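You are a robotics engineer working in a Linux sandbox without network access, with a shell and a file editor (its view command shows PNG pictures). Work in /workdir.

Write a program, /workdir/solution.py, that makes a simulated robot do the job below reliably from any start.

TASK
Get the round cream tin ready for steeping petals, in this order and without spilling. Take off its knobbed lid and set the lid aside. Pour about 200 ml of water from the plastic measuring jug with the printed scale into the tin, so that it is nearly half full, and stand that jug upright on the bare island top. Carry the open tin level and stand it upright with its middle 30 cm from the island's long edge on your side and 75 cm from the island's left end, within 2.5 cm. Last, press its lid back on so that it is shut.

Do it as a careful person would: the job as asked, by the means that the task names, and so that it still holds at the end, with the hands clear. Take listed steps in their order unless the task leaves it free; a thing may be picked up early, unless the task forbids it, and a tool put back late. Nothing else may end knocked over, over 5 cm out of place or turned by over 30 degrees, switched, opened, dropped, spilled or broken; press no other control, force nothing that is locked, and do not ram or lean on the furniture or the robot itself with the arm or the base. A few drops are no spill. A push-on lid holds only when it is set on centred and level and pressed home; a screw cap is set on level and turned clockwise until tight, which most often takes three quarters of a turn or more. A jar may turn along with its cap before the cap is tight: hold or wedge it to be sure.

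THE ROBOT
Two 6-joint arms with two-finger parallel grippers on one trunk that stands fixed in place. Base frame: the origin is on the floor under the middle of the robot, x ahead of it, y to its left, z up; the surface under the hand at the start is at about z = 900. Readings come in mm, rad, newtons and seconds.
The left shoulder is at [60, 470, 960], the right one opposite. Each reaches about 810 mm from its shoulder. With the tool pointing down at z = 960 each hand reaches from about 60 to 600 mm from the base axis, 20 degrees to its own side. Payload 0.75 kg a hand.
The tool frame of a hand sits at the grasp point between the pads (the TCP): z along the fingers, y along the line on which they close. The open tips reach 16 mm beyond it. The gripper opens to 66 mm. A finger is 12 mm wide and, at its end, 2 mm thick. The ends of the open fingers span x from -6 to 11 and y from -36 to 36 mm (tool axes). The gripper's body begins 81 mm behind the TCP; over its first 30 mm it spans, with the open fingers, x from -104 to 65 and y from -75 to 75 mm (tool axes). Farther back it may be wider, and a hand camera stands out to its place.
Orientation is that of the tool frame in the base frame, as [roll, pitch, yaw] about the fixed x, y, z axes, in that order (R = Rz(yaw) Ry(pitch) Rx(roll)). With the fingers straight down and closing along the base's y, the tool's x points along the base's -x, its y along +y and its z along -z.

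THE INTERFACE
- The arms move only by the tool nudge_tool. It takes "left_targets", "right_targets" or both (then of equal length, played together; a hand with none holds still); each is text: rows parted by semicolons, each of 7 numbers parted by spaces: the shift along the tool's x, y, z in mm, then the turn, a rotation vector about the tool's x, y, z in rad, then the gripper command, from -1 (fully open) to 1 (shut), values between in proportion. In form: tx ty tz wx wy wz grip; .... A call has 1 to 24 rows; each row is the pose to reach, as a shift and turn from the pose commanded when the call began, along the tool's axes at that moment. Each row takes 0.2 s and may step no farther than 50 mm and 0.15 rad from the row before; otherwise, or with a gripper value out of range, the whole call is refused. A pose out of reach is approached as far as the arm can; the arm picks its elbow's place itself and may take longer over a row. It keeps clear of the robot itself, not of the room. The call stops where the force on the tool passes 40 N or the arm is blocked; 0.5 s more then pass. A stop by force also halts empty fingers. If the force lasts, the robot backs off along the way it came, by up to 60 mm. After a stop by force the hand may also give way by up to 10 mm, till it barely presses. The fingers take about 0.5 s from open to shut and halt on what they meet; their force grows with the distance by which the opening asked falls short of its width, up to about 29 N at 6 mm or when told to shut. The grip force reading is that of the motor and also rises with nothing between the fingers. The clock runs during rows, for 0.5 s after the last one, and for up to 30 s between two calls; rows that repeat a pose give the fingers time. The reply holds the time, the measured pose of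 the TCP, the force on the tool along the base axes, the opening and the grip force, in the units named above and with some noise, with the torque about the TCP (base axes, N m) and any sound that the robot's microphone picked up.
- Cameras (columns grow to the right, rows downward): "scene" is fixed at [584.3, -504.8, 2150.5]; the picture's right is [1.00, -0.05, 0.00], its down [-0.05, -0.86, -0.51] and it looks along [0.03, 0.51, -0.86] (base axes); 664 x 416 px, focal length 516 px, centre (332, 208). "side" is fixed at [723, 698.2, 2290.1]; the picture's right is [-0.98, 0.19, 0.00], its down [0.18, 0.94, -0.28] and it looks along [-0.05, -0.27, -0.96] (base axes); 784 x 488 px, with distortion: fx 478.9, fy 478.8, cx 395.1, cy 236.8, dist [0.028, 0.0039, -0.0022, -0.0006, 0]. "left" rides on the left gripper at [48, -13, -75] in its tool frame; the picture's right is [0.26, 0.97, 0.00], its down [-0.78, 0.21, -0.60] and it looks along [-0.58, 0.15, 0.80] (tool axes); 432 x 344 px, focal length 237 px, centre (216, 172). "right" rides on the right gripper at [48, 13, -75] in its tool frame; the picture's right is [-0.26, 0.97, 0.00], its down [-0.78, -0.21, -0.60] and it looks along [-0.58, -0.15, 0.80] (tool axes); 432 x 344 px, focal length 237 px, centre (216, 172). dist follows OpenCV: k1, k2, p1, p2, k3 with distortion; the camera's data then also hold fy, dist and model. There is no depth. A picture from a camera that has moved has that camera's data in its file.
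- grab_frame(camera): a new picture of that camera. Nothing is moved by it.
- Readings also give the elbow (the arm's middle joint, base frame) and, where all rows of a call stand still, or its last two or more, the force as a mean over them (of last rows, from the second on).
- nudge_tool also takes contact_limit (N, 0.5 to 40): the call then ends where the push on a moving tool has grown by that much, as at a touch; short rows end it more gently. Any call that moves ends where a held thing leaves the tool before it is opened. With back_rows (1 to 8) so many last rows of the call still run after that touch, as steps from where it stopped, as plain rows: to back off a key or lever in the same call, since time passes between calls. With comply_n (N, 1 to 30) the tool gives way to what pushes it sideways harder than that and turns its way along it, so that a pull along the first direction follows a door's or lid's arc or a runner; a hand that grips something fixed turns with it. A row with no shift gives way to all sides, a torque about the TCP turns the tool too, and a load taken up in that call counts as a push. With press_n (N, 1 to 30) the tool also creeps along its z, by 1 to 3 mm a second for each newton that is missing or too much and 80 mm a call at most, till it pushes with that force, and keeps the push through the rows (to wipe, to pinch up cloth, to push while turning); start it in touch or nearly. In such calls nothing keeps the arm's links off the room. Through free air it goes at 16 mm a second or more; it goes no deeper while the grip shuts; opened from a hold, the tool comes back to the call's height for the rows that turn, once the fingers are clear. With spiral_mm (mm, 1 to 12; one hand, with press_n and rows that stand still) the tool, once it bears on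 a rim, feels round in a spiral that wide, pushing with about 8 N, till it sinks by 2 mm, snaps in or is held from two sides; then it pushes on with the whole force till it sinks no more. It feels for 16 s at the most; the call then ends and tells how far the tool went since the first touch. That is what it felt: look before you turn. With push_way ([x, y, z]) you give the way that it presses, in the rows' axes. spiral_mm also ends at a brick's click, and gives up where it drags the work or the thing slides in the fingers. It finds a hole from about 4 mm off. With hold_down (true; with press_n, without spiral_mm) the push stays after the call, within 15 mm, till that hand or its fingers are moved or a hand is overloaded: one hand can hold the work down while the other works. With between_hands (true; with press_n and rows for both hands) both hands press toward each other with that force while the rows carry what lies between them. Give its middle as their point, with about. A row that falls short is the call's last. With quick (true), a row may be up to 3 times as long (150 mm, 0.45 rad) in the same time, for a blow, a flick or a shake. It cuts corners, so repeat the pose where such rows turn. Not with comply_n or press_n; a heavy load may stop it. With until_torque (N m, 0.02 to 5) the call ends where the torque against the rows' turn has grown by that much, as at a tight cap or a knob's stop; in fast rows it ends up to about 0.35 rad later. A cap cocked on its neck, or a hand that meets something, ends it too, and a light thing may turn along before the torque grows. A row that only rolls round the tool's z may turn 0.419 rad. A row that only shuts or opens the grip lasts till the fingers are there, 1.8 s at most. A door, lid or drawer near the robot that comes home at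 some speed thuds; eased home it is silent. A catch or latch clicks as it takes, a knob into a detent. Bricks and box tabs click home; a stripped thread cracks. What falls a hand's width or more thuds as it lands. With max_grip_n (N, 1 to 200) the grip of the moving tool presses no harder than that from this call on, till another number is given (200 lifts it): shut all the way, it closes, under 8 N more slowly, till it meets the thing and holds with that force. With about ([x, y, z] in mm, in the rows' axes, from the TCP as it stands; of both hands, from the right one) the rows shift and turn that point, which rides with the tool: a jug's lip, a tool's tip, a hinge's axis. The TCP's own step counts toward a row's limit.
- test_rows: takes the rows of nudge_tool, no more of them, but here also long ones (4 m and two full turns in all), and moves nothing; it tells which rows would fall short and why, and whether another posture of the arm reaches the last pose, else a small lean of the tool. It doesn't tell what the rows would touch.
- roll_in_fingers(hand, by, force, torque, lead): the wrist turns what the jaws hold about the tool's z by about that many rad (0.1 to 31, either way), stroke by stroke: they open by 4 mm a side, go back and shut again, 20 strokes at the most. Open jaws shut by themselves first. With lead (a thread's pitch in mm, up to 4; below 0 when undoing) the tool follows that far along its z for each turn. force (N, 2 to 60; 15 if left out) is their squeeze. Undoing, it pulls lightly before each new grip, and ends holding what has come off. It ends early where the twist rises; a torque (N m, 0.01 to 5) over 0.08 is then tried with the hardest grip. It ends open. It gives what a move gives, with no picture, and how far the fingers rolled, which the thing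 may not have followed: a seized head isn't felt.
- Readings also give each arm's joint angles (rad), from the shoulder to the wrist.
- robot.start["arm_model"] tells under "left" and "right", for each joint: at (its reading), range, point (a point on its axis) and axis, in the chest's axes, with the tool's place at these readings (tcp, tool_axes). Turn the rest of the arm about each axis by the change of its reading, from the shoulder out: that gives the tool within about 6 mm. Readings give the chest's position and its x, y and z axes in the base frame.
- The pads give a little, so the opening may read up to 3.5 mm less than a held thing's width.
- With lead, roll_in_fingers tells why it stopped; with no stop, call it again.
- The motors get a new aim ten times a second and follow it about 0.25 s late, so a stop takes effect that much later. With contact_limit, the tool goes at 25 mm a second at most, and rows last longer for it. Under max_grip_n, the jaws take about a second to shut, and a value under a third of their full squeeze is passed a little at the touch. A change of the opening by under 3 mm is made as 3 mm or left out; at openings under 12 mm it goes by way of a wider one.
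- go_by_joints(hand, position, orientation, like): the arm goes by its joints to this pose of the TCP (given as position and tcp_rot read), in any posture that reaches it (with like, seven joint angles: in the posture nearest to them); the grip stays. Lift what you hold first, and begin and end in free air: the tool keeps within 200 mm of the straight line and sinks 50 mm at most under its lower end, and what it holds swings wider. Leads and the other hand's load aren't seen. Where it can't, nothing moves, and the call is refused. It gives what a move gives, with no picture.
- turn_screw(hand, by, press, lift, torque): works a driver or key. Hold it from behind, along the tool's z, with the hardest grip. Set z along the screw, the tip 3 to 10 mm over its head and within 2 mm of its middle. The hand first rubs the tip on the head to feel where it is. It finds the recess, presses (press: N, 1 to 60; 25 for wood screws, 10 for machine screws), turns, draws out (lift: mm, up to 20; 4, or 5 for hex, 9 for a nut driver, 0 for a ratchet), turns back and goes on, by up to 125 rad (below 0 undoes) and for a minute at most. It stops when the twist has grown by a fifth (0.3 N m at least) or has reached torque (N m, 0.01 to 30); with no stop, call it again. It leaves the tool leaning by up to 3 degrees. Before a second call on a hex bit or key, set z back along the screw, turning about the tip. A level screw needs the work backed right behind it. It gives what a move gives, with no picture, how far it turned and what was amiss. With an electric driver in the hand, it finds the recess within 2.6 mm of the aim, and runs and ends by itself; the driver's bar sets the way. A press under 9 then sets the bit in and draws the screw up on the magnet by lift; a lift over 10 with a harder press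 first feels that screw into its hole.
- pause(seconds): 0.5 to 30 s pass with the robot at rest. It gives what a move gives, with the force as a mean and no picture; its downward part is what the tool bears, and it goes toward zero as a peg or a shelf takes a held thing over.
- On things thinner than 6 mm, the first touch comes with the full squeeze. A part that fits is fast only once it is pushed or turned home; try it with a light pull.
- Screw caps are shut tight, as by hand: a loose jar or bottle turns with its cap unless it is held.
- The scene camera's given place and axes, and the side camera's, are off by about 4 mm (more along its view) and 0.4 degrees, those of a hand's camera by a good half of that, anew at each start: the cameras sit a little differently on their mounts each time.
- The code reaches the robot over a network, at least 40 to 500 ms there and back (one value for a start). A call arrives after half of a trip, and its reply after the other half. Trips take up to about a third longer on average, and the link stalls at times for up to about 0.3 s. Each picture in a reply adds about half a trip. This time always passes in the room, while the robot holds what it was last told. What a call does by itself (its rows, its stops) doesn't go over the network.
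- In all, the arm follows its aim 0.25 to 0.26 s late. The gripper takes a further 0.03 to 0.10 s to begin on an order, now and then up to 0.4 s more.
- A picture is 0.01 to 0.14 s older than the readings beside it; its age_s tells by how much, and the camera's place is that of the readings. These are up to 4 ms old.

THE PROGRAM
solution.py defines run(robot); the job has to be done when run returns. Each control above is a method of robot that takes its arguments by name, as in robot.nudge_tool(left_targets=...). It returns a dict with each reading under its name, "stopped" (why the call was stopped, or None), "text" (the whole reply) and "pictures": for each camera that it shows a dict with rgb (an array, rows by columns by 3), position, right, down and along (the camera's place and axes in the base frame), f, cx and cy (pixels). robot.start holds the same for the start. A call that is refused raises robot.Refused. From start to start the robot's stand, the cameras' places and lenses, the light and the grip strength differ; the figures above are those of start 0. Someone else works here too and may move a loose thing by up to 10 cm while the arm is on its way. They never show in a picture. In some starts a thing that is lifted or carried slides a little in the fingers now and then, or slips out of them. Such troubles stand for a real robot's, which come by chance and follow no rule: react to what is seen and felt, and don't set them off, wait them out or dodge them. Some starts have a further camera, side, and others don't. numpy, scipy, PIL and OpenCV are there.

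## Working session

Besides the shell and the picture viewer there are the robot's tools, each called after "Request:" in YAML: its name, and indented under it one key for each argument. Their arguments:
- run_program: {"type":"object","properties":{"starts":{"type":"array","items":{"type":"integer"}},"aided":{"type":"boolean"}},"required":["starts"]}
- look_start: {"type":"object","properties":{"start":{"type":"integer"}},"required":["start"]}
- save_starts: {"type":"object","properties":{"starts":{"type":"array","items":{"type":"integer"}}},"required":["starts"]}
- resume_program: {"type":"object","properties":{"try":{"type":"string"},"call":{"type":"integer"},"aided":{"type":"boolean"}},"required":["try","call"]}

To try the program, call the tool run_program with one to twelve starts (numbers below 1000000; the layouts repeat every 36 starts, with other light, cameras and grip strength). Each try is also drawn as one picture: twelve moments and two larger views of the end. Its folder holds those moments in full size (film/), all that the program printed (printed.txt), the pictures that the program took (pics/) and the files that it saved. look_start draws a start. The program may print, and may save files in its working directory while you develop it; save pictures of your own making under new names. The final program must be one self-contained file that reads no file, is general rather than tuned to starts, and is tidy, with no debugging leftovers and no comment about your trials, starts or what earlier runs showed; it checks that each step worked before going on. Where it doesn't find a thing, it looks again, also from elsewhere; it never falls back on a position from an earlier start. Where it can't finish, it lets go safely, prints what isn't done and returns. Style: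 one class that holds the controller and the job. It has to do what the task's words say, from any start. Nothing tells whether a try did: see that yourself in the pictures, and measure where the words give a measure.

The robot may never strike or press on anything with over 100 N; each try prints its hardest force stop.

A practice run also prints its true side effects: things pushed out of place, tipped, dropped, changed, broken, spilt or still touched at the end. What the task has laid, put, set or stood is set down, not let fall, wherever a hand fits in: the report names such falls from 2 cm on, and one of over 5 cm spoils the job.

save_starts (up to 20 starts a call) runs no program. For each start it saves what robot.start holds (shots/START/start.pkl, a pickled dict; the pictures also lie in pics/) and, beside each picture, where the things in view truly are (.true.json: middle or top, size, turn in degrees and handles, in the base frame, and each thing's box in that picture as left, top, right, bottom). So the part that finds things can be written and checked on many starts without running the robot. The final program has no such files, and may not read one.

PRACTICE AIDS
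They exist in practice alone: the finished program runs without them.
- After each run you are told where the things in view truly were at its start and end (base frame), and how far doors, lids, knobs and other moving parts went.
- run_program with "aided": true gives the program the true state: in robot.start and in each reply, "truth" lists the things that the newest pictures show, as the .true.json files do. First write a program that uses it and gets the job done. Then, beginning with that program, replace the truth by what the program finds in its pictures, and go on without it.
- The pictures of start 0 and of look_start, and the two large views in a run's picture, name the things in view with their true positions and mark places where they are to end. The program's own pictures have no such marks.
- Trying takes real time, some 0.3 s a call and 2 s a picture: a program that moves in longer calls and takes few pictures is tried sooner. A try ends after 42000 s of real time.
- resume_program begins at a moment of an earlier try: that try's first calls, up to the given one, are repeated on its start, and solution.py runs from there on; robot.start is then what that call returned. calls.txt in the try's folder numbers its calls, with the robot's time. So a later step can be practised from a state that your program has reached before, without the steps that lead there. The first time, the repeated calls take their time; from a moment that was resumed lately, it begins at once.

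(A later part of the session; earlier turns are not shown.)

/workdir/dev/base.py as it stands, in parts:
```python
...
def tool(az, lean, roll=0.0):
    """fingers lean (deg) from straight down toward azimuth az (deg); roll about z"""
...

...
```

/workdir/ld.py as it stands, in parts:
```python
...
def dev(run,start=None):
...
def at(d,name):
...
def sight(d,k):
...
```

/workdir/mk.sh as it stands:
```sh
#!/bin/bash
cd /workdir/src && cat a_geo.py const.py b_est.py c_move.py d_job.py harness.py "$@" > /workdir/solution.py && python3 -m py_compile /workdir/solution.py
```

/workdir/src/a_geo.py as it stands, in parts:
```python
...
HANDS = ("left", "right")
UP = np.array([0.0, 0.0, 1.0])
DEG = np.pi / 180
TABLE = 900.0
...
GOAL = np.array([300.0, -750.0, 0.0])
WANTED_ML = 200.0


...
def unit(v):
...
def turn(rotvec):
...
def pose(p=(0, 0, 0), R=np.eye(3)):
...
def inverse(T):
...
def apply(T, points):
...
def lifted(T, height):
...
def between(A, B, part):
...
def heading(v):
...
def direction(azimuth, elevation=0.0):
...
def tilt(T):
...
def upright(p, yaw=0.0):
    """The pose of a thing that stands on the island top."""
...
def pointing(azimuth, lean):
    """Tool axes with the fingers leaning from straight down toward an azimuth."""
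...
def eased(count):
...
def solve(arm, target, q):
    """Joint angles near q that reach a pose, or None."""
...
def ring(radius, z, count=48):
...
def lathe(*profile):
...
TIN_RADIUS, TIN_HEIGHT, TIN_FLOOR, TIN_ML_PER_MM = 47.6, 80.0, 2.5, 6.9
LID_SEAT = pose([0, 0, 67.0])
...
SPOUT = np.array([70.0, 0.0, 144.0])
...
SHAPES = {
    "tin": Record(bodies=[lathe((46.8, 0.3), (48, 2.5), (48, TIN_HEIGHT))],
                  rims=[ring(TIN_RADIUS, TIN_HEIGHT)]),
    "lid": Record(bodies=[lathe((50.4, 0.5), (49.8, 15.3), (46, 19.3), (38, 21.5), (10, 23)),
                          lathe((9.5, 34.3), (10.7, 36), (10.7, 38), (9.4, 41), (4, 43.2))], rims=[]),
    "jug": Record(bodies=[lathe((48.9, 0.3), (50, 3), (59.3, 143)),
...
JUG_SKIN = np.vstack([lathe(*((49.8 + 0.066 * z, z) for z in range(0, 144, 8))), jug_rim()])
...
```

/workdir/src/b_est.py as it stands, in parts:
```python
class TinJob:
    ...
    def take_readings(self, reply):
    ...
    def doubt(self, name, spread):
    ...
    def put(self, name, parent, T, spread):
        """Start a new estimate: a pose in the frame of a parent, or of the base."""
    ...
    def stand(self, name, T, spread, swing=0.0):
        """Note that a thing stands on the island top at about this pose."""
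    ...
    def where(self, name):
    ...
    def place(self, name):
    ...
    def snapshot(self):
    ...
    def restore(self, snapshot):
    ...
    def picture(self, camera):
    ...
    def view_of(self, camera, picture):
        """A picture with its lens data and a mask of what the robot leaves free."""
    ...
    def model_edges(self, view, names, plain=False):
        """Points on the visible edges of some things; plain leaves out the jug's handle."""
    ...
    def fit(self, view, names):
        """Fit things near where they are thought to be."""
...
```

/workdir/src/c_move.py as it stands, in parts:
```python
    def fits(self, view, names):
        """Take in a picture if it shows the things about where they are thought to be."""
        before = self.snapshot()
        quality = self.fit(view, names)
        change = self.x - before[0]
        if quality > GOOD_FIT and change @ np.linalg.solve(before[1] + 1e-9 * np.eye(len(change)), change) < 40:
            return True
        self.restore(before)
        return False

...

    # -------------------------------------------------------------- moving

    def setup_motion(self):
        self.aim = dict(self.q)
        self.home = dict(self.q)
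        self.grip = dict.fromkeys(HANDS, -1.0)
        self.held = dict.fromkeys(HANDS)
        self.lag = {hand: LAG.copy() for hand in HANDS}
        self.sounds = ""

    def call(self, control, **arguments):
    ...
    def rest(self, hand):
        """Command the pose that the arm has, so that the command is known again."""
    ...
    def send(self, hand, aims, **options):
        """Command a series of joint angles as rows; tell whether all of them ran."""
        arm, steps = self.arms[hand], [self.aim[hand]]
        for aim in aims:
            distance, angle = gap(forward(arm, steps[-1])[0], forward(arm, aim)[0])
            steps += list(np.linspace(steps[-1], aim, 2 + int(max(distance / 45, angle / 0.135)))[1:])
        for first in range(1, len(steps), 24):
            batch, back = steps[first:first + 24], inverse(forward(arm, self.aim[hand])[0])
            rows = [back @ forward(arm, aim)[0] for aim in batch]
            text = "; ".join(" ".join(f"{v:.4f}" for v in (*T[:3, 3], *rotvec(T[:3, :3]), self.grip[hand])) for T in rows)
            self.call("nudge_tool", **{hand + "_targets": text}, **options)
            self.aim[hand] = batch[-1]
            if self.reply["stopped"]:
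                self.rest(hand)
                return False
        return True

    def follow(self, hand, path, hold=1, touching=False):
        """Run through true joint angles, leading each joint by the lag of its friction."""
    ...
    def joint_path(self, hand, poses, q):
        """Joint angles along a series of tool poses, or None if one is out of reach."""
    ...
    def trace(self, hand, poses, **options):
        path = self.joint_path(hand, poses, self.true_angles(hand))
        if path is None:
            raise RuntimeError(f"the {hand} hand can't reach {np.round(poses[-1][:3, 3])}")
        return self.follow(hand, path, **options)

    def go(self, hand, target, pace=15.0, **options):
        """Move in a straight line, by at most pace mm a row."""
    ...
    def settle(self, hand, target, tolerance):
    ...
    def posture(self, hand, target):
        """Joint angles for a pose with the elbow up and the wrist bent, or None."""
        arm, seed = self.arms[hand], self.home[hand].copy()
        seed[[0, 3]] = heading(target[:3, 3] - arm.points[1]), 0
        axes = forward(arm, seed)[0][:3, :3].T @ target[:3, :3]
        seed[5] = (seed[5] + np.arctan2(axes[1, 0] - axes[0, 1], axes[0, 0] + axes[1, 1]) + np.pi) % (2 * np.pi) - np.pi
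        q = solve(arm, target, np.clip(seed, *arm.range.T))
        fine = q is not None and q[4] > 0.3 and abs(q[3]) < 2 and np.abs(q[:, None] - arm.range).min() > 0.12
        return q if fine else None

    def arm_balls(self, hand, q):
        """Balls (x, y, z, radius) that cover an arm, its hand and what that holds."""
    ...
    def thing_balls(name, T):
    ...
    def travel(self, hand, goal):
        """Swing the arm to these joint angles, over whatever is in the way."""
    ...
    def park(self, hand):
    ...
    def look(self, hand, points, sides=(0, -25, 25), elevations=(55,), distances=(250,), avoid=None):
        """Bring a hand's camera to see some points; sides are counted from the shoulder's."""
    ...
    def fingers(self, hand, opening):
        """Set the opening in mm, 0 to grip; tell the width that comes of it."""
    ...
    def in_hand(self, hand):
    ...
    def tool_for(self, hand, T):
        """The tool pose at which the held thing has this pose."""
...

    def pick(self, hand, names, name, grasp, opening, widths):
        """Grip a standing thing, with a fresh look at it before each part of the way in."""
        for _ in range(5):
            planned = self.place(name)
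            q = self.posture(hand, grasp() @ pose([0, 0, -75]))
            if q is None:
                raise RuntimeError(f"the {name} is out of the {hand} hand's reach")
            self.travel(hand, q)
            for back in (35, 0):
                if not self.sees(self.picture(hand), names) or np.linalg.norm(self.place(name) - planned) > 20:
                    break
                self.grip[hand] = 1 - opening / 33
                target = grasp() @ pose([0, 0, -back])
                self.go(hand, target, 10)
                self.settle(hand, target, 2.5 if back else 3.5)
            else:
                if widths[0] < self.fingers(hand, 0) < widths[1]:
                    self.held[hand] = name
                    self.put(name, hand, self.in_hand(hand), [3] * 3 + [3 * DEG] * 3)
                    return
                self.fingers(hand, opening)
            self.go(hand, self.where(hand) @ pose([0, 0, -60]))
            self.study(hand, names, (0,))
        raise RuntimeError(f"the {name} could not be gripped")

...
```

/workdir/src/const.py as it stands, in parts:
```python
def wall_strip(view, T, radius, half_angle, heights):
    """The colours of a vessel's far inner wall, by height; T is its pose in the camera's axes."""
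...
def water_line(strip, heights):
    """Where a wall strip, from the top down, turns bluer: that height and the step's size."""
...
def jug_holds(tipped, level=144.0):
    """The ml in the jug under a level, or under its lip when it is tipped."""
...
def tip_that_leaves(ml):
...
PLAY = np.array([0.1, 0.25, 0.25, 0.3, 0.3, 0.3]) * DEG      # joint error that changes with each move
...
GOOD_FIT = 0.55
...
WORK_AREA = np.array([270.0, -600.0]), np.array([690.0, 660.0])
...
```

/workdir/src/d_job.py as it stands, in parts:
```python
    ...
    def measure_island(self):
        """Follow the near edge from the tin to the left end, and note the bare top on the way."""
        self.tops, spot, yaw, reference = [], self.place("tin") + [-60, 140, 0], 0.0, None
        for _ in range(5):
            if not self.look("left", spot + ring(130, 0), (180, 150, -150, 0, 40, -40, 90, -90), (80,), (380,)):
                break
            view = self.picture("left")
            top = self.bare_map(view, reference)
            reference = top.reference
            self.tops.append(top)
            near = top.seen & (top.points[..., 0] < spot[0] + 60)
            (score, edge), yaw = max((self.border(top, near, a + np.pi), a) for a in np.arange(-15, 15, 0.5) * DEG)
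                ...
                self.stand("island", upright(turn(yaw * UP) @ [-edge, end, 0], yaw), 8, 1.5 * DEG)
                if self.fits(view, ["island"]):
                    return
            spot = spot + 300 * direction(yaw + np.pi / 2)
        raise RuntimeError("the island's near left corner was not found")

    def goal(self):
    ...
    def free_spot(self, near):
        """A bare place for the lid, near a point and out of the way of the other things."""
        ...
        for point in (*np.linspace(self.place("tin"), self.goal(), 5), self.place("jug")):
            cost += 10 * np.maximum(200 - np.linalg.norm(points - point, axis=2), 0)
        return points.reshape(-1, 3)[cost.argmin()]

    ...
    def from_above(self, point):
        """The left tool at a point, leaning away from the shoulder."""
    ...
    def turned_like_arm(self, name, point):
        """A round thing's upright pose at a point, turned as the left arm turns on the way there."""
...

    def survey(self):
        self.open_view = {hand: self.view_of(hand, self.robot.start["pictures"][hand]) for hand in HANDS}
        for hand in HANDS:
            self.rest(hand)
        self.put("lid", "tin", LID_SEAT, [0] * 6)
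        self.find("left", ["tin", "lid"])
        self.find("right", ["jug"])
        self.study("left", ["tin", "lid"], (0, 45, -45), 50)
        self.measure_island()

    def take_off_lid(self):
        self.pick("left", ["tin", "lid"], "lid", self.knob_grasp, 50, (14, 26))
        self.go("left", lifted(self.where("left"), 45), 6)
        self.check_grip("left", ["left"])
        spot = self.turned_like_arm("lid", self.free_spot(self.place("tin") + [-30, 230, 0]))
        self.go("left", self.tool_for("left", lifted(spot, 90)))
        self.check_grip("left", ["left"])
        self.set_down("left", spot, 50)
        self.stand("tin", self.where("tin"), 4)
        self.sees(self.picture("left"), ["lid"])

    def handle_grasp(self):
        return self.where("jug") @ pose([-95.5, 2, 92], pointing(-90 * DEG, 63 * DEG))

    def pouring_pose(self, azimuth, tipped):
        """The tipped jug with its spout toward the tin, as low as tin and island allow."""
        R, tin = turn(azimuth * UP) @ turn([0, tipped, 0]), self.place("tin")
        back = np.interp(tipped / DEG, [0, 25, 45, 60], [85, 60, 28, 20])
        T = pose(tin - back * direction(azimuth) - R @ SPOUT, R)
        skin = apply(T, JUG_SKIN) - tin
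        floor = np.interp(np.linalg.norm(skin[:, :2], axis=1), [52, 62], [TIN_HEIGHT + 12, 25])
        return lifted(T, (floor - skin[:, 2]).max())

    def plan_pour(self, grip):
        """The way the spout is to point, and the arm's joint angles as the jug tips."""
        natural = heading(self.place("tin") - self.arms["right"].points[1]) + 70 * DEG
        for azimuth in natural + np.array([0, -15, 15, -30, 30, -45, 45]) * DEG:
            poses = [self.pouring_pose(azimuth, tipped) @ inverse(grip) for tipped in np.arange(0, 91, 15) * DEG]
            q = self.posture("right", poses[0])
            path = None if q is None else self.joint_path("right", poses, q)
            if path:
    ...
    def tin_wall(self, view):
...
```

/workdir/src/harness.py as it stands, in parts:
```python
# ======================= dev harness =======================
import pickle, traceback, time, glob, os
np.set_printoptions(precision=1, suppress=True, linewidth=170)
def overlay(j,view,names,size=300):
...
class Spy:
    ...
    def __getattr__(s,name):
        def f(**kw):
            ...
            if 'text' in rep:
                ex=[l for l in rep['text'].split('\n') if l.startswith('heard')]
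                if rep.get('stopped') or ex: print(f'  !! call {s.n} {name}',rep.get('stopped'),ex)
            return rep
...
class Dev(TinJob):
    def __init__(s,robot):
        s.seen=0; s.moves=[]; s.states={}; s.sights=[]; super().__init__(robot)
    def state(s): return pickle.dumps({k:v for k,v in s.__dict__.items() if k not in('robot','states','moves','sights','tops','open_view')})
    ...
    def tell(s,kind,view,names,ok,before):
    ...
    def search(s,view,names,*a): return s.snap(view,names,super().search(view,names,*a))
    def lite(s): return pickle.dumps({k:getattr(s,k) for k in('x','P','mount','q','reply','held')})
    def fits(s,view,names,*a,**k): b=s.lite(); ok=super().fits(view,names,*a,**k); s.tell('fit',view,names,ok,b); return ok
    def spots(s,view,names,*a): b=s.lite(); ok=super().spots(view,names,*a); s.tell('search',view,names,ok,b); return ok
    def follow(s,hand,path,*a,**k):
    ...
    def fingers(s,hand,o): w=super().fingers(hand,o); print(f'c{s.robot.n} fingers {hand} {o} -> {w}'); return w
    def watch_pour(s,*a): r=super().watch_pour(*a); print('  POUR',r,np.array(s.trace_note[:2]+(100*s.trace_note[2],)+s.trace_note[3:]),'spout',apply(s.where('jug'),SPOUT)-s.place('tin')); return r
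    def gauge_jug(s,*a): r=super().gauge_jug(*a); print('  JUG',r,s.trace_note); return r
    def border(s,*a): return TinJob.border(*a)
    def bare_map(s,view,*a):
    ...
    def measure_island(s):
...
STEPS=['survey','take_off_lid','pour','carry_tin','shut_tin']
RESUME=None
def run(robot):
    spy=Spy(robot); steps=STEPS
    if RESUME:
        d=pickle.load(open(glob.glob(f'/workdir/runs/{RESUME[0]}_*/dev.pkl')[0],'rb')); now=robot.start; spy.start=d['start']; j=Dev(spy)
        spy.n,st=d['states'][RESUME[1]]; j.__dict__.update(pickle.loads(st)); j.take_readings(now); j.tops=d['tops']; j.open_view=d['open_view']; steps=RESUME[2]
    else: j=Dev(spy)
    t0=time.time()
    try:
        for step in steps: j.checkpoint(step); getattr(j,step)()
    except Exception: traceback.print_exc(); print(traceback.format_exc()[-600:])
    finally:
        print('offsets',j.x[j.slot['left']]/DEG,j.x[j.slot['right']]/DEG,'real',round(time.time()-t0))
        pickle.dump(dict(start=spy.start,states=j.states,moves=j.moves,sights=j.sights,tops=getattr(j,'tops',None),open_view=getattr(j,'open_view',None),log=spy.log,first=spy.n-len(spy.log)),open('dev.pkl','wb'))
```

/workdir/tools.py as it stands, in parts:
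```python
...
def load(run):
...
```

```bash
cd /workdir && cat > t7.py <<'E'
from ld import *
d=dev('014'); ims=[];st=[]
for k in (17,25,27,29,31,33,35,39):
    j,v,n,t=sight(d,k); j.fit(v,['tin'])
    e=j.model_edges(v,['tin']); lo=e.pixels.min(0)-8; sc=310/(e.pixels.max(0)+8-lo).max()
    ims.append(cv2.warpAffine(v.rgb[:,:,::-1].astype(np.uint8),np.array([[sc,0,-lo[0]*sc],[0,sc,-lo[1]*sc]]),(310,310),flags=cv2.INTER_CUBIC))
    s=np.exp(j.tin_wall(v))-10; st.append(cv2.resize(np.clip(s[:,:,::-1]*1.4,0,255).astype(np.uint8),(155,280),interpolation=cv2.INTER_CUBIC))
cv2.imwrite('v/s.png',np.vstack([np.hstack(ims[:4]),np.hstack(ims[4:]),np.hstack(st)]))
E
python3 t7.py
```

```text
(no output)
```

View /workdir/v/s.png

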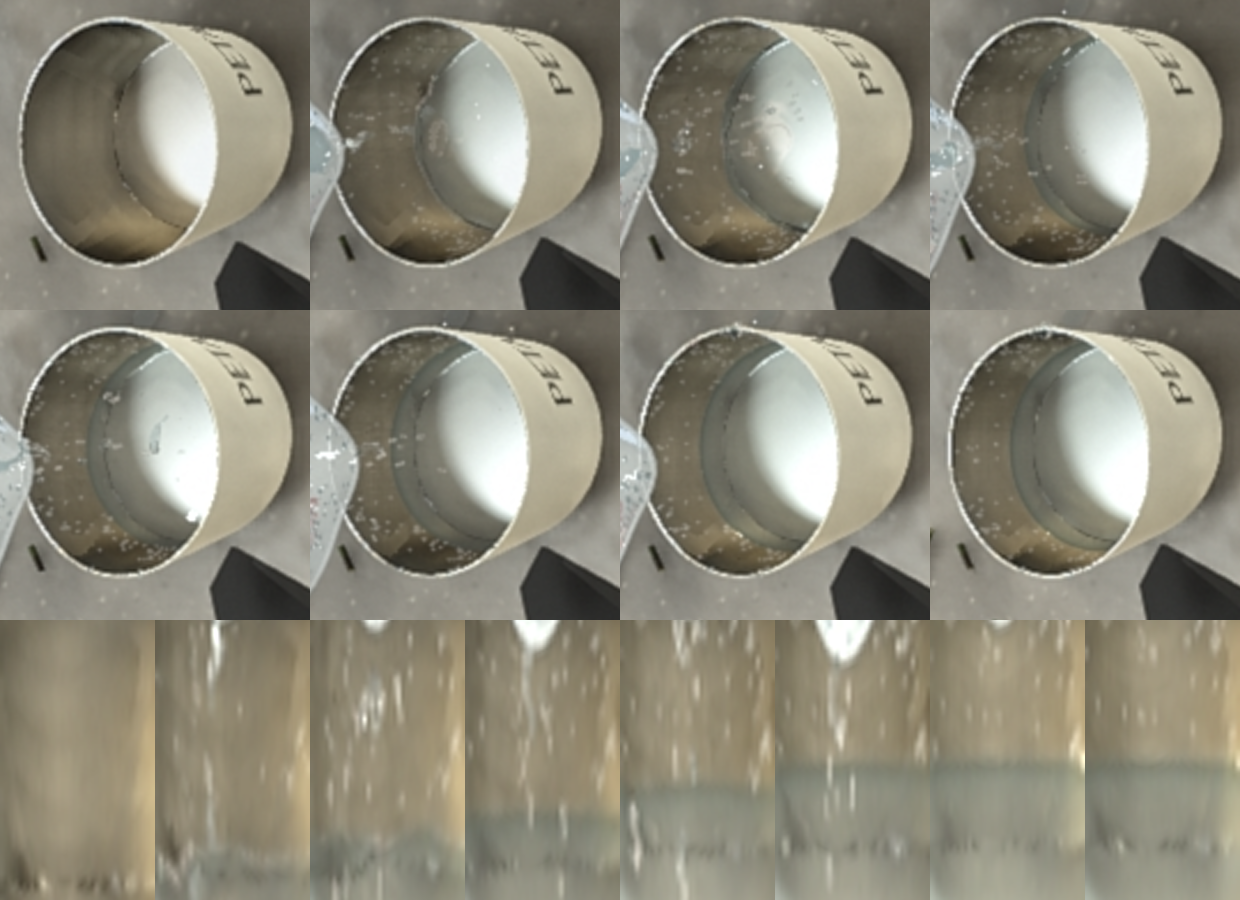

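```bash
cd /workdir && cat > t6.py <<'E'
from ld import *
d=dev('014'); j=at(d,'pour')
print(j.arms['right'].points, j.arms['right'].tool[:3,3])
for dive in (15,21,27):
  print('dive',dive)
  for tin,jug in [((410,70),(410,-150)),((410,-30),(410,-250)),((464,154),(410,-150)),((440,120),(410,-150)),((510,70),(410,-150)),((340,140),(410,-150)),((410,70),(480,-220)),((410,-30),(340,-320)),((410,-30),(510,-250)),((410,-30),(310,-250))]:
    j.stand('tin',upright(tin),0); j.stand('jug',upright(jug,90*DEG),0)
    G=j.where("jug") @ pose([-95.5, 2, 92], pointing(-90 * DEG, (90-dive) * DEG))
    grip=inverse(G)@j.where('jug')
    q0=j.posture('right',G); qb=j.posture('right',G@pose([0,0,-75]))
    if q0 is None or qb is None: print(tin,jug,'no grasp',q0,qb); continue
    best=(-99,)
    for a0 in range(75,125,10):
      for a1 in range(a0,150,10):
        az=lambda t: np.interp(t,[0,55],[a0,a1])*DEG
        a=lifted(j.where('jug'),30); b=j.pouring_pose(az(0),0)
        poses=[between(a,b,t)@inverse(grip) for t in np.linspace(0,1,4)]+[j.pouring_pose(az(t),t*DEG)@inverse(grip) for t in range(0,86,14)]
        p=j.joint_path('right',poses,q0)
        if p is None: continue
        p=np.array(p)/DEG; m=min(p[:,4].min(),p[:,2].min()*.7)
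        if m>best[0]: best=(round(m),a0,a1,p.min(0).round(),p.max(0).round())
    print(tin,jug,(q0/DEG).round(),*best)
E
time python3 t6.py
```

```text
[[  59.9 -470.1  911.9]
 [  59.9 -470.1  960. ]
 [  17.2 -470.1 1262.9]
 [ 206.9 -470.3 1326.3]
 [ 301.8 -470.4 1357.9]
 [ 301.1 -470.5 1253.2]] [ 300.5 -470.7 1158.2]
dive 15
(410, 70) (410, -150) [  55.    1.  135. -105.   55.  136.] 50 95 105 [  55.   -4.   72. -102.   51.   14.] [ 69.  27. 133. -91.  69. 128.]
(410, -30) (410, -250) no grasp None [ 1.  -0.5  2.7 -1.7  1.   2.2]
(464, 154) (410, -150) [  55.    1.  135. -105.   55.  136.] 29 105 125 [  49.   -4.   42. -106.   30.   -2.] [ 61.  44. 133. -83.  54. 128.]
(440, 120) (410, -150) [  55.    1.  135. -105.   55.  136.] 40 95 115 [  55.   -4.   57. -100.   45.    8.] [ 65.  35. 133. -90.  55. 128.]
(510, 70) (410, -150) [  55.    1.  135. -105.   55.  136.] 38 75 105 [  52.   -4.   54. -100.   49.    6.] [ 61.  37. 133. -84.  70. 128.]
(340, 140) (410, -150) [  55.    1.  135. -105.   55.  136.] 44 105 115 [  55.   -4.   63. -103.   48.   11.] [ 76.  32. 133. -90.  66. 128.]
(410, 70) (480, -220) no grasp None [ 0.8 -0.2  2.5 -1.9  0.8  2.3]
(410, -30) (340, -320) no grasp None [ 1.3 -1.   2.9 -1.4  1.3  1.9]
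(410, -30) (510, -250) no grasp None None
(410, -30) (310, -250) [ 66. -25. 161. -96.  63. 133.] 62 75 95 [ 61. -32.  92. -92.  62.  21.] [ 69.  14. 157. -82.  78. 129.]
dive 21
(410, 70) (410, -150) [ 54.  -2. 133. -97.  50. 127.] 49 85 115 [ 54.  -6.  72. -92.  49.  14.] [ 67.  26. 130. -82.  63. 118.]
(410, -30) (410, -250) [  38.  -15.  147. -112.   38.  133.] 36 75 75 [  38.  -19.   66. -102.   36.   13.] [ 71.  30. 144. -72. 106. 122.]
(464, 154) (410, -150) [ 54.  -2. 133. -97.  50. 127.] 26 75 135 [ 51.  -6.  37. -91.  26.  -9.] [ 70.  46. 130. -64.  78. 118.]
(440, 120) (410, -150) [ 54.  -2. 133. -97.  50. 127.] 37 75 125 [ 54.  -6.  56. -91.  37.   6.] [ 71.  36. 130. -73.  78. 118.]
(510, 70) (410, -150) [ 54.  -2. 133. -97.  50. 127.] 37 85 115 [ 47.  -6.  54. -91.  41.   5.] [ 57.  37. 130. -81.  53. 118.]
(340, 140) (410, -150) [ 54.  -2. 133. -97.  50. 127.] 45 75 125 [ 54.  -6.  64. -91.  48.  10.] [ 85.  31. 130. -67.  89. 119.]
(410, 70) (480, -220) no grasp None [ 0.8 -0.3  2.5 -1.7  0.7  2.1]
(410, -30) (340, -320) [  31.  -39.  163. -107.   30.  122.] 29 75 75 [ 31. -44.  66. -90.  29.  13.] [ 71.  30. 158. -72. 106. 122.]
(410, -30) (510, -250) no grasp None [ 0.6 -0.2  2.4 -1.9  0.6  2.2]
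(410, -30) (310, -250) [ 64. -29. 158. -88.  57. 123.] 58 75 95 [ 61. -35.  86. -89.  58.  19.] [ 68.  17. 154. -77.  84. 122.]
dive 27
(410, 70) (410, -150) [ 53.  -3. 130. -87.  45. 116.] 46 75 115 [ 53.  -7.  65. -89.  46.  10.] [ 72.  30. 127. -67.  75. 114.]
(410, -30) (410, -250) [ 36. -16. 144. -98.  32. 118.] 32 75 75 [ 36. -21.  58. -86.  32.   9.] [ 70.  35. 140. -66. 112. 116.]
(464, 154) (410, -150) [ 53.  -3. 130. -87.  45. 116.] 20 105 145 [ 46.  -7.  29. -81.  30. -23.] [ 58.  51. 127. -35.  46. 107.]
(440, 120) (410, -150) [ 53.  -3. 130. -87.  45. 116.] 33 75 125 [ 53.  -7.  47. -85.  44.   1.] [ 70.  41. 127. -66.  75. 110.]
(510, 70) (410, -150) [ 53.  -3. 130. -87.  45. 116.] 35 85 125 [ 44.  -7.  52. -86.  35.   2.] [ 55.  38. 127. -68.  50. 107.]
(340, 140) (410, -150) [ 53.  -3. 130. -87.  45. 116.] 41 75 135 [ 53.  -7.  63. -90.  41.   9.] [ 84.  32. 127. -62.  87. 116.]
(410, 70) (480, -220) [  33.   -3.  129. -100.   29.  118.] 29 75 105 [ 33.  -6.  55. -88.  29.   6.] [ 72.  36. 127. -67.  82. 114.]
(410, -30) (340, -320) [ 29. -40. 159. -87.  25. 101.] 27 95 125 [  29.  -44.   98. -100.   27.   24.] [ 59.   9. 155. -70.  52. 107.]
(410, -30) (510, -250) [  25.   -1.  127. -107.   23.  120.] 22 75 75 [ 25. -10.  58. -92.  22.   9.] [ 70.  35. 132. -66. 112. 116.]
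(410, -30) (310, -250) [ 61. -32. 155. -79.  52. 112.] 54 75 105 [ 56. -36.  88. -90.  54.  19.] [ 66.  16. 151. -71.  78. 116.]
real	0m6.382s
user	0m6.521s
sys	0m0.060s
```

```bash
cd /workdir && cp -r src src_014 && python3 - <<'E'
p='src/c_move.py'; s=open(p).read()
a=s.index('    def fits('); b=s.index('    # -------------------------------------------------------------- moving')
s=s[:a]+'''    def group(self, name):
        """The names of a thing and of what is joined to it, the carrier first."""
        return ["tin", "lid"] if name in ("tin", "lid") and self.mount["lid"][0] == "tin" else [name]

    def fits(self, view, name):
        """Take in a picture if it shows a thing about where it is thought to be."""
        before = self.snapshot()
        quality = self.fit(view, self.group(name))
        change = self.x - before[0]
        if quality > GOOD_FIT and change @ np.linalg.solve(before[1] + 1e-9 * np.eye(len(change)), change) < 40:
            return True
        self.restore(before)
        return False

    def spots(self, view, name, low, high):
        """Take in a picture if it shows a standing thing within a rectangle."""
        before = self.snapshot()
        if self.search(view, self.group(name), low, high) > GOOD_FIT + 0.05:
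            return True
        self.restore(before)
        return False

    def sees(self, view, name):
        """As fits, but the thing may have been moved a little on the island top."""
        near = self.place(name)[:2]
        return self.fits(view, name) or self.spots(view, name, near - 140, near + 140)

    def find(self, hand, name):
        """Look for a standing thing with the fixed cameras, then from over the island."""
        if any(self.spots(self.picture(camera), name, *WORK_AREA) for camera in self.fixed):
            return
        for y in self.arms[hand].points[1, 1] * np.array([0.4, -0.1, 0.9, -0.5]):
            middle = np.array([450, y, TABLE])
            if self.look(hand, middle + ring(130, 0), elevations=(70, 55), distances=(430,)):
                views = (self.picture(camera) for camera in (hand, *self.fixed))
                if any(self.spots(view, name, *WORK_AREA) for view in views):
                    return
        raise RuntimeError(f"the {name} was not found")

    def study(self, hand, name, sides=(0,), elevation=55, distance=250):
        """Look at a standing thing from some sides, which also calibrates the arm; give the last picture."""
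        for _ in range(3):
            view = None
            for side in sides:
                points = np.vstack([apply(self.where(part), body) for part in self.group(name)
                                    for body in SHAPES[part].bodies])
                if self.look(hand, points[::5], (side, side - 15, side + 15), (elevation,), (distance, distance + 60)):
                    view = self.picture(hand)
                    if not self.sees(view, name):
                        break
            else:
                if view:
                    return view
            self.find(hand, name)
        raise RuntimeError(f"the {name} could not be made out from near by")

'''+s[b:]
s=s.replace('''        self.held = dict.fromkeys(HANDS)
''','''        self.held = dict.fromkeys(HANDS)
        self.refuge = {}
''')
s=s.replace('''            if self.reply["stopped"]:
''','''            if self.reply["stopped"] or "out of reach" in self.reply["text"]:
''')
s=s.replace('abs(q[3]) < 2 and','abs(q[3]) < 2.6 and')
s=s.replace('''        return self.follow(hand, path, **options)

    def go(''','''        done = self.follow(hand, path, **options)
        if self.held[hand] and not self.holds(hand):
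            raise RuntimeError(f"the {self.held[hand]} slipped out of the fingers")
        return done

    def go(''')
a=s.index('    def pick(')
s=s[:a]+'''    def pick(self, hand, name, grasp):
        """Grip a thing, with a fresh look at it before each part of the way in."""
        opening, thinnest, thickest = GRIPS[name]
        for _ in range(4):
            planned = self.place(name)
            q = self.posture(hand, grasp() @ pose([0, 0, -75]))
            if q is None:
                raise RuntimeError(f"the {name} is out of the {hand} hand's reach")
            self.travel(hand, q)
            for back in (35, 0):
                if not self.sees(self.picture(hand), name) or np.linalg.norm(self.place(name) - planned) > 20:
                    break
                self.grip[hand] = 1 - opening / 33
                target = grasp() @ pose([0, 0, -back])
                self.go(hand, target, 10)
                self.settle(hand, target, 2.5 if back else 3.5)
            else:
                if thinnest < self.fingers(hand, 0) < thickest:
                    self.held[hand], self.refuge[name] = name, self.where(name)
                    self.put(name, hand, self.in_hand(hand), [3] * 3 + [3 * DEG] * 3)
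                    return
                self.fingers(hand, opening)
            self.go(hand, self.where(hand) @ pose([0, 0, -60]))
            self.study(hand, name)
        raise RuntimeError(f"the {name} could not be gripped")

    def holds(self, hand):
        return self.reply[hand + "_width"] > 2

    def check_grip(self, hand, cameras):
        """See how the held thing lies in the fingers now; tell whether any camera showed it."""
        name, shown = self.held[hand], False
        self.doubt(name, [1] * 3 + [1 * DEG] * 3)
        for camera in cameras:
            view, before = self.picture(camera), self.snapshot()
            for slide in (0, 6):
                self.doubt(name, [slide] * 3 + [slide * DEG] * 3)
                if self.fits(view, name):
                    shown = True
                    break
            else:
                self.restore(before)
        return shown

    def carry(self, hand, T, pace, cameras=(), **options):
        """Bring the held thing to a pose, and look at it there."""
        self.go(hand, self.tool_for(hand, T), pace, **options)
        if cameras:
            self.check_grip(hand, cameras)

    def release(self, hand):
        """Open the fingers, note where their thing has come to rest and draw the hand back."""
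        name, self.held[hand] = self.held[hand], None
        T, spread = self.where(name), 5 if self.holds(hand) else 15
        if name == "lid" and np.linalg.norm((T[:3, 3] - self.place("tin"))[:2]) < 45:
            self.put("lid", "tin", lifted(LID_SEAT, 6), [spread, spread, 6, 6 * DEG, 6 * DEG, 0])
        else:
            self.stand(name, T, spread, spread * DEG * (name == "jug"))
        self.fingers(hand, GRIPS[name][0])
        self.go(hand, self.where(hand) @ pose([0, 0, -75]))

    def set_down(self, hand, T):
        self.carry(hand, lifted(T, 12), 10)
        self.carry(hand, lifted(T, -4), 5, touching=True)
        self.release(hand)

    def let_go(self):
        """Empty the hands: a held thing is righted and stood on a safe place."""
        for hand in HANDS:
            name = self.held[hand]
            try:
                if name and self.holds(hand):
                    here, refuge = self.where(name), self.refuge[name]
                    height = max(here[2, 3] - refuge[2, 3], 10)
                    self.carry(hand, lifted(upright(here[:3, 3], heading(here[:3, 0])), height + 10), 12)
                    self.carry(hand, lifted(refuge, height), 12, [hand, *self.fixed])
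                    self.set_down(hand, refuge)
            except RuntimeError as trouble:
                print(trouble)
            if self.held[hand]:
                self.release(hand)
'''
open(p,'w').write(s)
p='src/const.py'; s=open(p).read()
s+='''GRIPS = {"lid": (50, 14, 26), "tin": (33, 2, 9), "jug": (27, 5, 16)}     # opening, least and most held width
'''
open(p,'w').write(s)

p='src/d_job.py'; s=open(p).read()
s=s.replace('''                if self.fits(view, ["island"]):
                    return
''','''                if self.fits(view, "island"):
                    beside_goal = apply(self.where("island"), GOAL * [0, 1, 0] + ring(90, 0))
                    if self.look("left", beside_goal, (0, 30, -30, 60, -60, 180), (80,), (300,)):
                        self.fits(self.picture("left"), "island")
                    return
''')
s=s.replace("np.maximum(200 - np.linalg","np.maximum(210 - np.linalg")
a=s.index('    def survey(')
s=s[:a]+'''    def survey(self):
        self.open_view = {hand: self.view_of(hand, self.robot.start["pictures"][hand]) for hand in HANDS}
        for hand in HANDS:
            self.rest(hand)
        self.put("lid", "tin", LID_SEAT, [0] * 6)
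        self.find("left", "tin")
        self.find("right", "jug")
        self.study("left", "tin", (0, 45, -45), 50)
        self.measure_island()

    def take_off_lid(self):
        self.pick("left", "lid", self.knob_grasp)
        tin = self.place("tin")
        spot = self.refuge["lid"] = self.turned_like_arm("lid", self.free_spot(tin + [-30, 230, 0]))
        self.go("left", lifted(self.where("left"), 45), 6)
        self.check_grip("left", ["left"])
        beside = self.turned_like_arm("lid", tin + 120 * unit(spot[:3, 3] - tin))
        self.carry("left", lifted(beside, self.place("lid")[2] - TABLE), 15)
        self.carry("left", lifted(spot, 30), 15, ["left"])
        self.set_down("left", spot)
        self.stand("tin", self.where("tin"), 4)
        self.study("left", "lid")

    def handle_grasp(self):
        """The right tool round the jug's handle, from the side that is nearer to the robot."""
        jug = self.where("jug")
        side = np.sign(apply(inverse(jug), [0, jug[1, 3], TABLE])[1])
        return jug @ pose([-95.5, 2 * side, 92], pointing(-side * 90 * DEG, 70 * DEG))

    def pouring_pose(self, azimuth, tipped):
        """The tipped jug with its spout toward the tin, as low as tin and island allow."""
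        R, tin = turn(azimuth * UP) @ turn([0, tipped, 0]), self.place("tin")
        back = np.interp(tipped / DEG, [0, 25, 45, 60], [85, 60, 26, 16])
        T = pose(tin - back * direction(azimuth) - R @ SPOUT, R)
        skin = apply(T, JUG_SKIN) - tin
        floor = np.interp(np.linalg.norm(skin[:, :2], axis=1), [54, 66], [TIN_HEIGHT + 16, 28])
        return lifted(T, (floor - skin[:, 2]).max())

    def plan_pour(self):
        """The way for the spout to point that keeps wrist and elbow well bent, and the arm's path."""
        jug, grasp = lifted(self.where("jug"), 30), self.handle_grasp()
        grip, q, plans = inverse(self.where("jug")) @ grasp, self.posture("right", grasp), []
        if q is None:
            raise RuntimeError("the jug's handle is out of reach")
        for swing in np.arange(0, 91, 7.5) * DEG:
            azimuth = heading(self.place("tin") - self.arms["right"].points[1]) + swing
            poses = [between(jug, self.pouring_pose(azimuth, 0), part) for part in np.arange(0, 1, 0.2)]
            poses += [self.pouring_pose(azimuth, tipped) for tipped in np.arange(0, 91, 15) * DEG]
            path = self.joint_path("right", [T @ grip for T in poses], q)
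            if path:
                bend = min(np.min(path, 0)[[2, 4]] * [0.7, 1])
                plans.append((min(bend, 40 * DEG) - 0.1 * abs(azimuth - heading(jug[:3, 0])), bend, azimuth, path))
        _, bend, azimuth, path = max(plans, key=lambda plan: plan[0], default=(0, 0, None, None))
        return (azimuth, path) if bend > 17 * DEG else None

    def tip(self, azimuth, to, pace, hold=1):
        """Tip the jug about its spout, by at most pace degrees a row."""
        now, here = self.tipped(), self.where("right")
        parts = eased(1 + int(1.5 * abs(to - now) / DEG / pace))
        start = self.tool_for("right", self.pouring_pose(azimuth, now))
        poses = [between(here @ inverse(start), np.eye(4), min(1, 2 * part))
                 @ self.tool_for("right", self.pouring_pose(azimuth, now + part * (to - now))) for part in parts]
        if not self.trace("right", poses, hold=hold):
            raise RuntimeError("the right arm was stopped while it tipped the jug")

    def tipped(self):
        R = self.where("jug")
        return np.arctan2(-R[2, 0], R[2, 2])

    def gauge_tin(self, view):
        """The ml in the tin, read from the edge of the water; 0 where there is too little to tell."""
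        heights = np.arange(68, 8, -0.5)
        T = inverse(self.where(view.camera)) @ self.where("tin")
        level, step = water_line(wall_strip(view, T, lambda z: 0 * z + TIN_RADIUS - 0.6, 45 * DEG, heights), heights)
        self.trace_note = (level, step)
        return (level - TIN_FLOOR) * TIN_ML_PER_MM if step > 0.035 else 0.0

    def gauge_jug(self, view):
        """The ml in the standing jug, read from the edge of its water."""
        heights = np.arange(110, 10, -0.5)
        strip = wall_strip(view, inverse(self.where(view.camera)) @ self.where("jug"), jug_radius, 30 * DEG, heights)
        level, step = water_line(strip, heights)
        self.trace_note = (level, step)
        return jug_holds(0, level + 1)

    def post_watch(self, azimuth, path):
        """Put the left camera where it sees into the tin and is out of the jug's way."""
        swept = np.vstack([self.arm_balls("right", q) for q in path]
                          + [self.thing_balls("jug", self.pouring_pose(azimuth, a * DEG)) for a in (0, 40, 80)])
        tin = apply(self.where("tin"), SHAPES["tin"].bodies[0][::4])
        lip = apply(self.pouring_pose(azimuth, 65 * DEG), SHAPES["jug"].rims[0][::4])
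        side = (azimuth - heading(self.arms["left"].points[1] - self.place("tin"))) / DEG
        if not self.look("left", np.vstack([tin, lip]), side + np.array([60, 45, 30, -60, 15]), (50,), (260, 290), swept):
            raise RuntimeError("the left camera can't be brought to watch the tin")

    def watch(self, jug=True):
        """Follow tin and jug in a new picture; tell the ml in the tin."""
        view = self.picture("left")
        self.doubt("left play", 0.3 * PLAY)
        if not self.fits(view, "tin"):
            raise RuntimeError("the tin is no longer where it stood")
        if jug:
            self.doubt("jug", [0.7] * 3 + [0.3 * DEG] * 3)
            self.fits(view, "jug")
        return self.gauge_tin(view)

    def pour(self):
        self.study("right", "tin", (0,), 55, 280)
        filled = self.gauge_jug(self.study("right", "jug", (60, -30, 20), 62, 290))
        plan = self.plan_pour()
        if not plan:
            shoulder = self.arms["right"].points[1]
            self.move_tin(self.free_spot(self.place("tin") + 90 * unit(shoulder - self.place("tin"))))
            raise RuntimeError("the tin stood too far off for pouring")
        azimuth = plan[0]
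        self.post_watch(*plan)
        poured = self.watch(jug=False)
        if poured > ENOUGH_ML:
            return
        self.pick("right", "jug", self.handle_grasp)
        self.checkpoint("jug gripped")
        self.go("right", lifted(self.where("right"), 45), 8)
        self.doubt("jug", [4] * 3 + [5 * DEG] * 3)
        self.check_grip("right", self.fixed)
        self.watch(jug=False)
        self.carry("right", self.pouring_pose(azimuth, 0), 12)
        onset = tip_that_leaves(filled)
        self.tip(azimuth, max(onset - 20 * DEG, 0), 5)
        self.watch(jug=False)
        self.check_grip("right", ["left", *self.fixed])
        self.tip(azimuth, onset - 6 * DEG, 4)
        self.watch()
        left = filled
        while poured < ENOUGH_ML and self.tipped() < 95 * DEG and not DRY:
            portion = min(70, 0.85 * (WANTED_ML - poured))
            self.tip(azimuth, max(tip_that_leaves(left - portion), self.tipped() + 0.5 * DEG), 2, hold=10)
            poured = self.watch()
            left = jug_holds(self.tipped())
        self.tip(azimuth, self.tipped() - 12 * DEG, 6, hold=4)
        self.tip(azimuth, 0, 6)
        stood = self.refuge["jug"]
        self.carry("right", lifted(stood, 30), 12, self.fixed)
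        self.set_down("right", stood)
        self.gauge_jug(self.study("right", "jug", (20,), 62, 290))
        self.park("right")
        if self.watch(jug=False) < ENOUGH_ML - 15 and not DRY:
            raise RuntimeError("there is too little water in the tin")

    def wall_grasp(self):
        tin = self.place("tin")
        side = direction(heading(tin - self.arms["left"].points[1]) + np.pi / 2)
        return pose(tin + (TIN_RADIUS - 0.3) * side + 66 * UP, self.from_above(tin)[:3, :3])

    def move_tin(self, point):
        self.pick("left", "tin", self.wall_grasp)
        self.go("left", lifted(self.where("left"), 32), 6)
        self.check_grip("left", ["left"])
        start = self.place("tin")
        for part in (0.5, 1):
            self.carry("left", lifted(self.turned_like_arm("tin", start + part * (point - start)), 25), 12, ["left"])
        self.set_down("left", self.turned_like_arm("tin", point))
        self.study("left", "tin")

    def off_goal(self):
        return np.linalg.norm(self.place("tin") - self.goal())

    def carry_tin(self):
        for _ in range(3):
            if self.off_goal() < 10:
                return
            self.move_tin(self.goal())
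        raise RuntimeError("the tin does not come to stand on its place")

    def over_tin(self, height):
        return lifted(self.turned_like_arm("lid", self.place("tin")), TIN_HEIGHT + height)

    def shut_tin(self):
        if self.off_goal() > 16:
            self.carry_tin()
        self.pick("left", "lid", self.knob_grasp)
        self.go("left", lifted(self.where("left"), 30), 8)
        self.check_grip("left", ["left"])
        tin, lid = self.place("tin"), self.place("lid")
        if np.linalg.norm((lid - tin)[:2]) > 120:
            self.carry("left", lifted(self.turned_like_arm("lid", tin + 120 * unit((lid - tin) * [1, 1, 0])), 105), 15)
        self.carry("left", self.over_tin(25), 15)
        points = apply(self.where("tin"), lathe((50, 0), (50, 125)))
        self.look("right", points, (0, -15, 15, -30, 30), (30, 40), (290, 340))
        for height in (20, 14):
            if not self.sees(self.picture("right"), "tin") or self.off_goal() > 16:
                raise RuntimeError("the tin is no longer on its place")
            self.check_grip("left", ["right", "left"])
            self.carry("left", self.over_tin(height), 6)
        self.checkpoint("hover")
        self.hook_lid()

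    def checkpoint(self, name):
        pass

    def hook_lid(self):
        rim = self.over_tin(0)
        away = direction(heading(self.place("tin") - self.arms["left"].points[1]))
        self.sounds = ""
        for offset, lean, height in ((6, 7, 11), (6, 7, 1), (-4, 7, 0), (-3, 0, -7), (-3, 0, -16)):
            T = pose(rim[:3, 3] + offset * away + height * UP, turn(lean * DEG * np.cross(UP, away)) @ rim[:3, :3])
            self.carry("left", T, 4, touching=height < 5)
        down = -self.where("left")[2, :3]
        self.call("nudge_tool", left_targets="; ".join(["0 0 0 0 0 0 1"] * 12), press_n=25, push_way=down.tolist())
        self.rest("left")
        self.stand("tin", self.where("tin"), 5)
        self.release("left")
        seen = self.sees(self.picture("right"), "tin")
        seat = inverse(self.where("tin") @ LID_SEAT) @ self.where("lid")
        self.trace_note = (seen, seat[:3, 3], tilt(seat) / DEG, self.sounds, self.off_goal())
        if not seen or seat[2, 3] > 2.5 or tilt(seat) > 2.5 * DEG:
            raise RuntimeError("the lid is not home")

    def work(self):
        """Do the steps in their order; after a trouble, let go and begin that step anew."""
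        steps = [(self.survey, "find the things"), (self.take_off_lid, "take off the lid"),
                 (self.pour, "pour the water"), (self.carry_tin, "carry the tin to its place"),
                 (self.shut_tin, "shut the tin")][self.first:]
        failures = 0
        while steps and failures < 4:
            try:
                self.checkpoint(steps[0][0].__name__ + "+" * failures)
                steps[0][0]()
                steps, failures = steps[1:], 0
            except (RuntimeError, self.robot.Refused) as trouble:
                print(f"trouble: {trouble}")
                failures += 1
                self.let_go()
        for hand in HANDS:
            self.park(hand)
        print("not done: " + ", ".join(what for _, what in steps) if steps else "done")
'''
open(p,'w').write(s)
p='src/a_geo.py'; s=open(p).read()
s=s.replace("WANTED_ML = 200.0\n","WANTED_ML, ENOUGH_ML = 205.0, 193.0\n")
open(p,'w').write(s)

p='src/harness.py'; s=open(p).read()
s=s.replace("def fits(s,view,names,*a,**k): b=s.lite(); ok=super().fits(view,names,*a,**k); s.tell('fit',view,names,ok,b); return ok","def fits(s,view,name,*a,**k): b=s.lite(); names=s.group(name); ok=super().fits(view,name,*a,**k); s.tell('fit',view,names,ok,b); return ok")
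s=s.replace("def spots(s,view,names,*a): b=s.lite(); ok=super().spots(view,names,*a); s.tell('search',view,names,ok,b); return ok","def spots(s,view,name,*a): b=s.lite(); names=s.group(name); ok=super().spots(view,name,*a); s.tell('search',view,names,ok,b); return ok")
a=s.index("    def watch_pour("); b=s.index("    def border(")
s=s[:a]+'''    def gauge_tin(s,*a): r=super().gauge_tin(*a); print(f'  TIN {r:.0f} ml level {s.trace_note[0]} step {s.trace_note[1]:.3f} tipped {s.tipped()/DEG:.1f} spout',apply(s.where('jug'),SPOUT)-s.place('tin')); s.brief.append(f'{r:.0f}'); return r
    def gauge_jug(s,*a): r=super().gauge_jug(*a); print(f'  JUG {r:.0f} ml level {s.trace_note[0]} step {s.trace_note[1]:.3f}'); s.brief.append(f'jug{r:.0f}'); return r
    def plan_pour(s): r=super().plan_pour(); print('  PLAN',r and (r[0]/DEG,np.min(r[1],0)/DEG,np.max(r[1],0)/DEG)); return r
    def hook_lid(s):
        try: super().hook_lid()
        finally: print('  SEAT',s.trace_note)
    def let_go(s): s.brief.append('LETGO:'+str(sys.exc_info()[1])); super().let_go()
'''+s[b:]
s=s.replace("import pickle,","import sys, pickle,").replace("s.sights=[]; super()","s.sights=[]; s.brief=[]; s.first=0; super()")
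s=s.replace("if l.startswith('heard')]","if l.startswith('heard') or 'out of reach' in l]")
a=s.index("STEPS=[")
s=s[:a]+'''RESUME=None
DRY=False
def run(robot):
    spy=Spy(robot)
    if RESUME:
        d=pickle.load(open(glob.glob(f'/workdir/runs/{RESUME[0]}*/dev.pkl')[0],'rb')); now=robot.start; spy.start=d['start']; j=Dev(spy)
        spy.n,st=d['states'][RESUME[1]]; j.__dict__.update(pickle.loads(st)); j.take_readings(now); j.tops=d['tops']; j.open_view=d['open_view']
    else: j=Dev(spy)
    t0=time.time()
    try:
        if RESUME: RESUME[2](j)
        else: j.work()
    except Exception: print(traceback.format_exc()[-900:])
    finally:
        print('offsets',j.x[j.slot['left']]/DEG,j.x[j.slot['right']]/DEG,'real',round(time.time()-t0))
        print('BRIEF',' '.join(j.brief)); print('.'*PAD)
        pickle.dump(dict(start=spy.start,states=j.states,moves=j.moves,sights=j.sights,tops=getattr(j,'tops',None),open_view=getattr(j,'open_view',None),log=spy.log,first=spy.n-len(spy.log)),open('dev.pkl','wb'))
PAD=0
'''
# keep the tool's reply short: the log goes to a file, only the summary is printed
s=s.replace("np.set_printoptions(precision=1","_print=print\ndef print(*a):\n    with open('log.txt','a') as f: _print(*a,file=f)\n    if str(a[0]).startswith(('BRIEF','Traceback','not done','done','offsets')) or 'Error' in str(a[0]): _print(*a)\nnp.set_printoptions(precision=1").replace("; print('.'*PAD)","").replace("PAD=0\n","")
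open(p,'w').write(s)
E
echo "DRY=True" > src/dry.py; ./mk.sh dry.py
```

```text
(no output)
```

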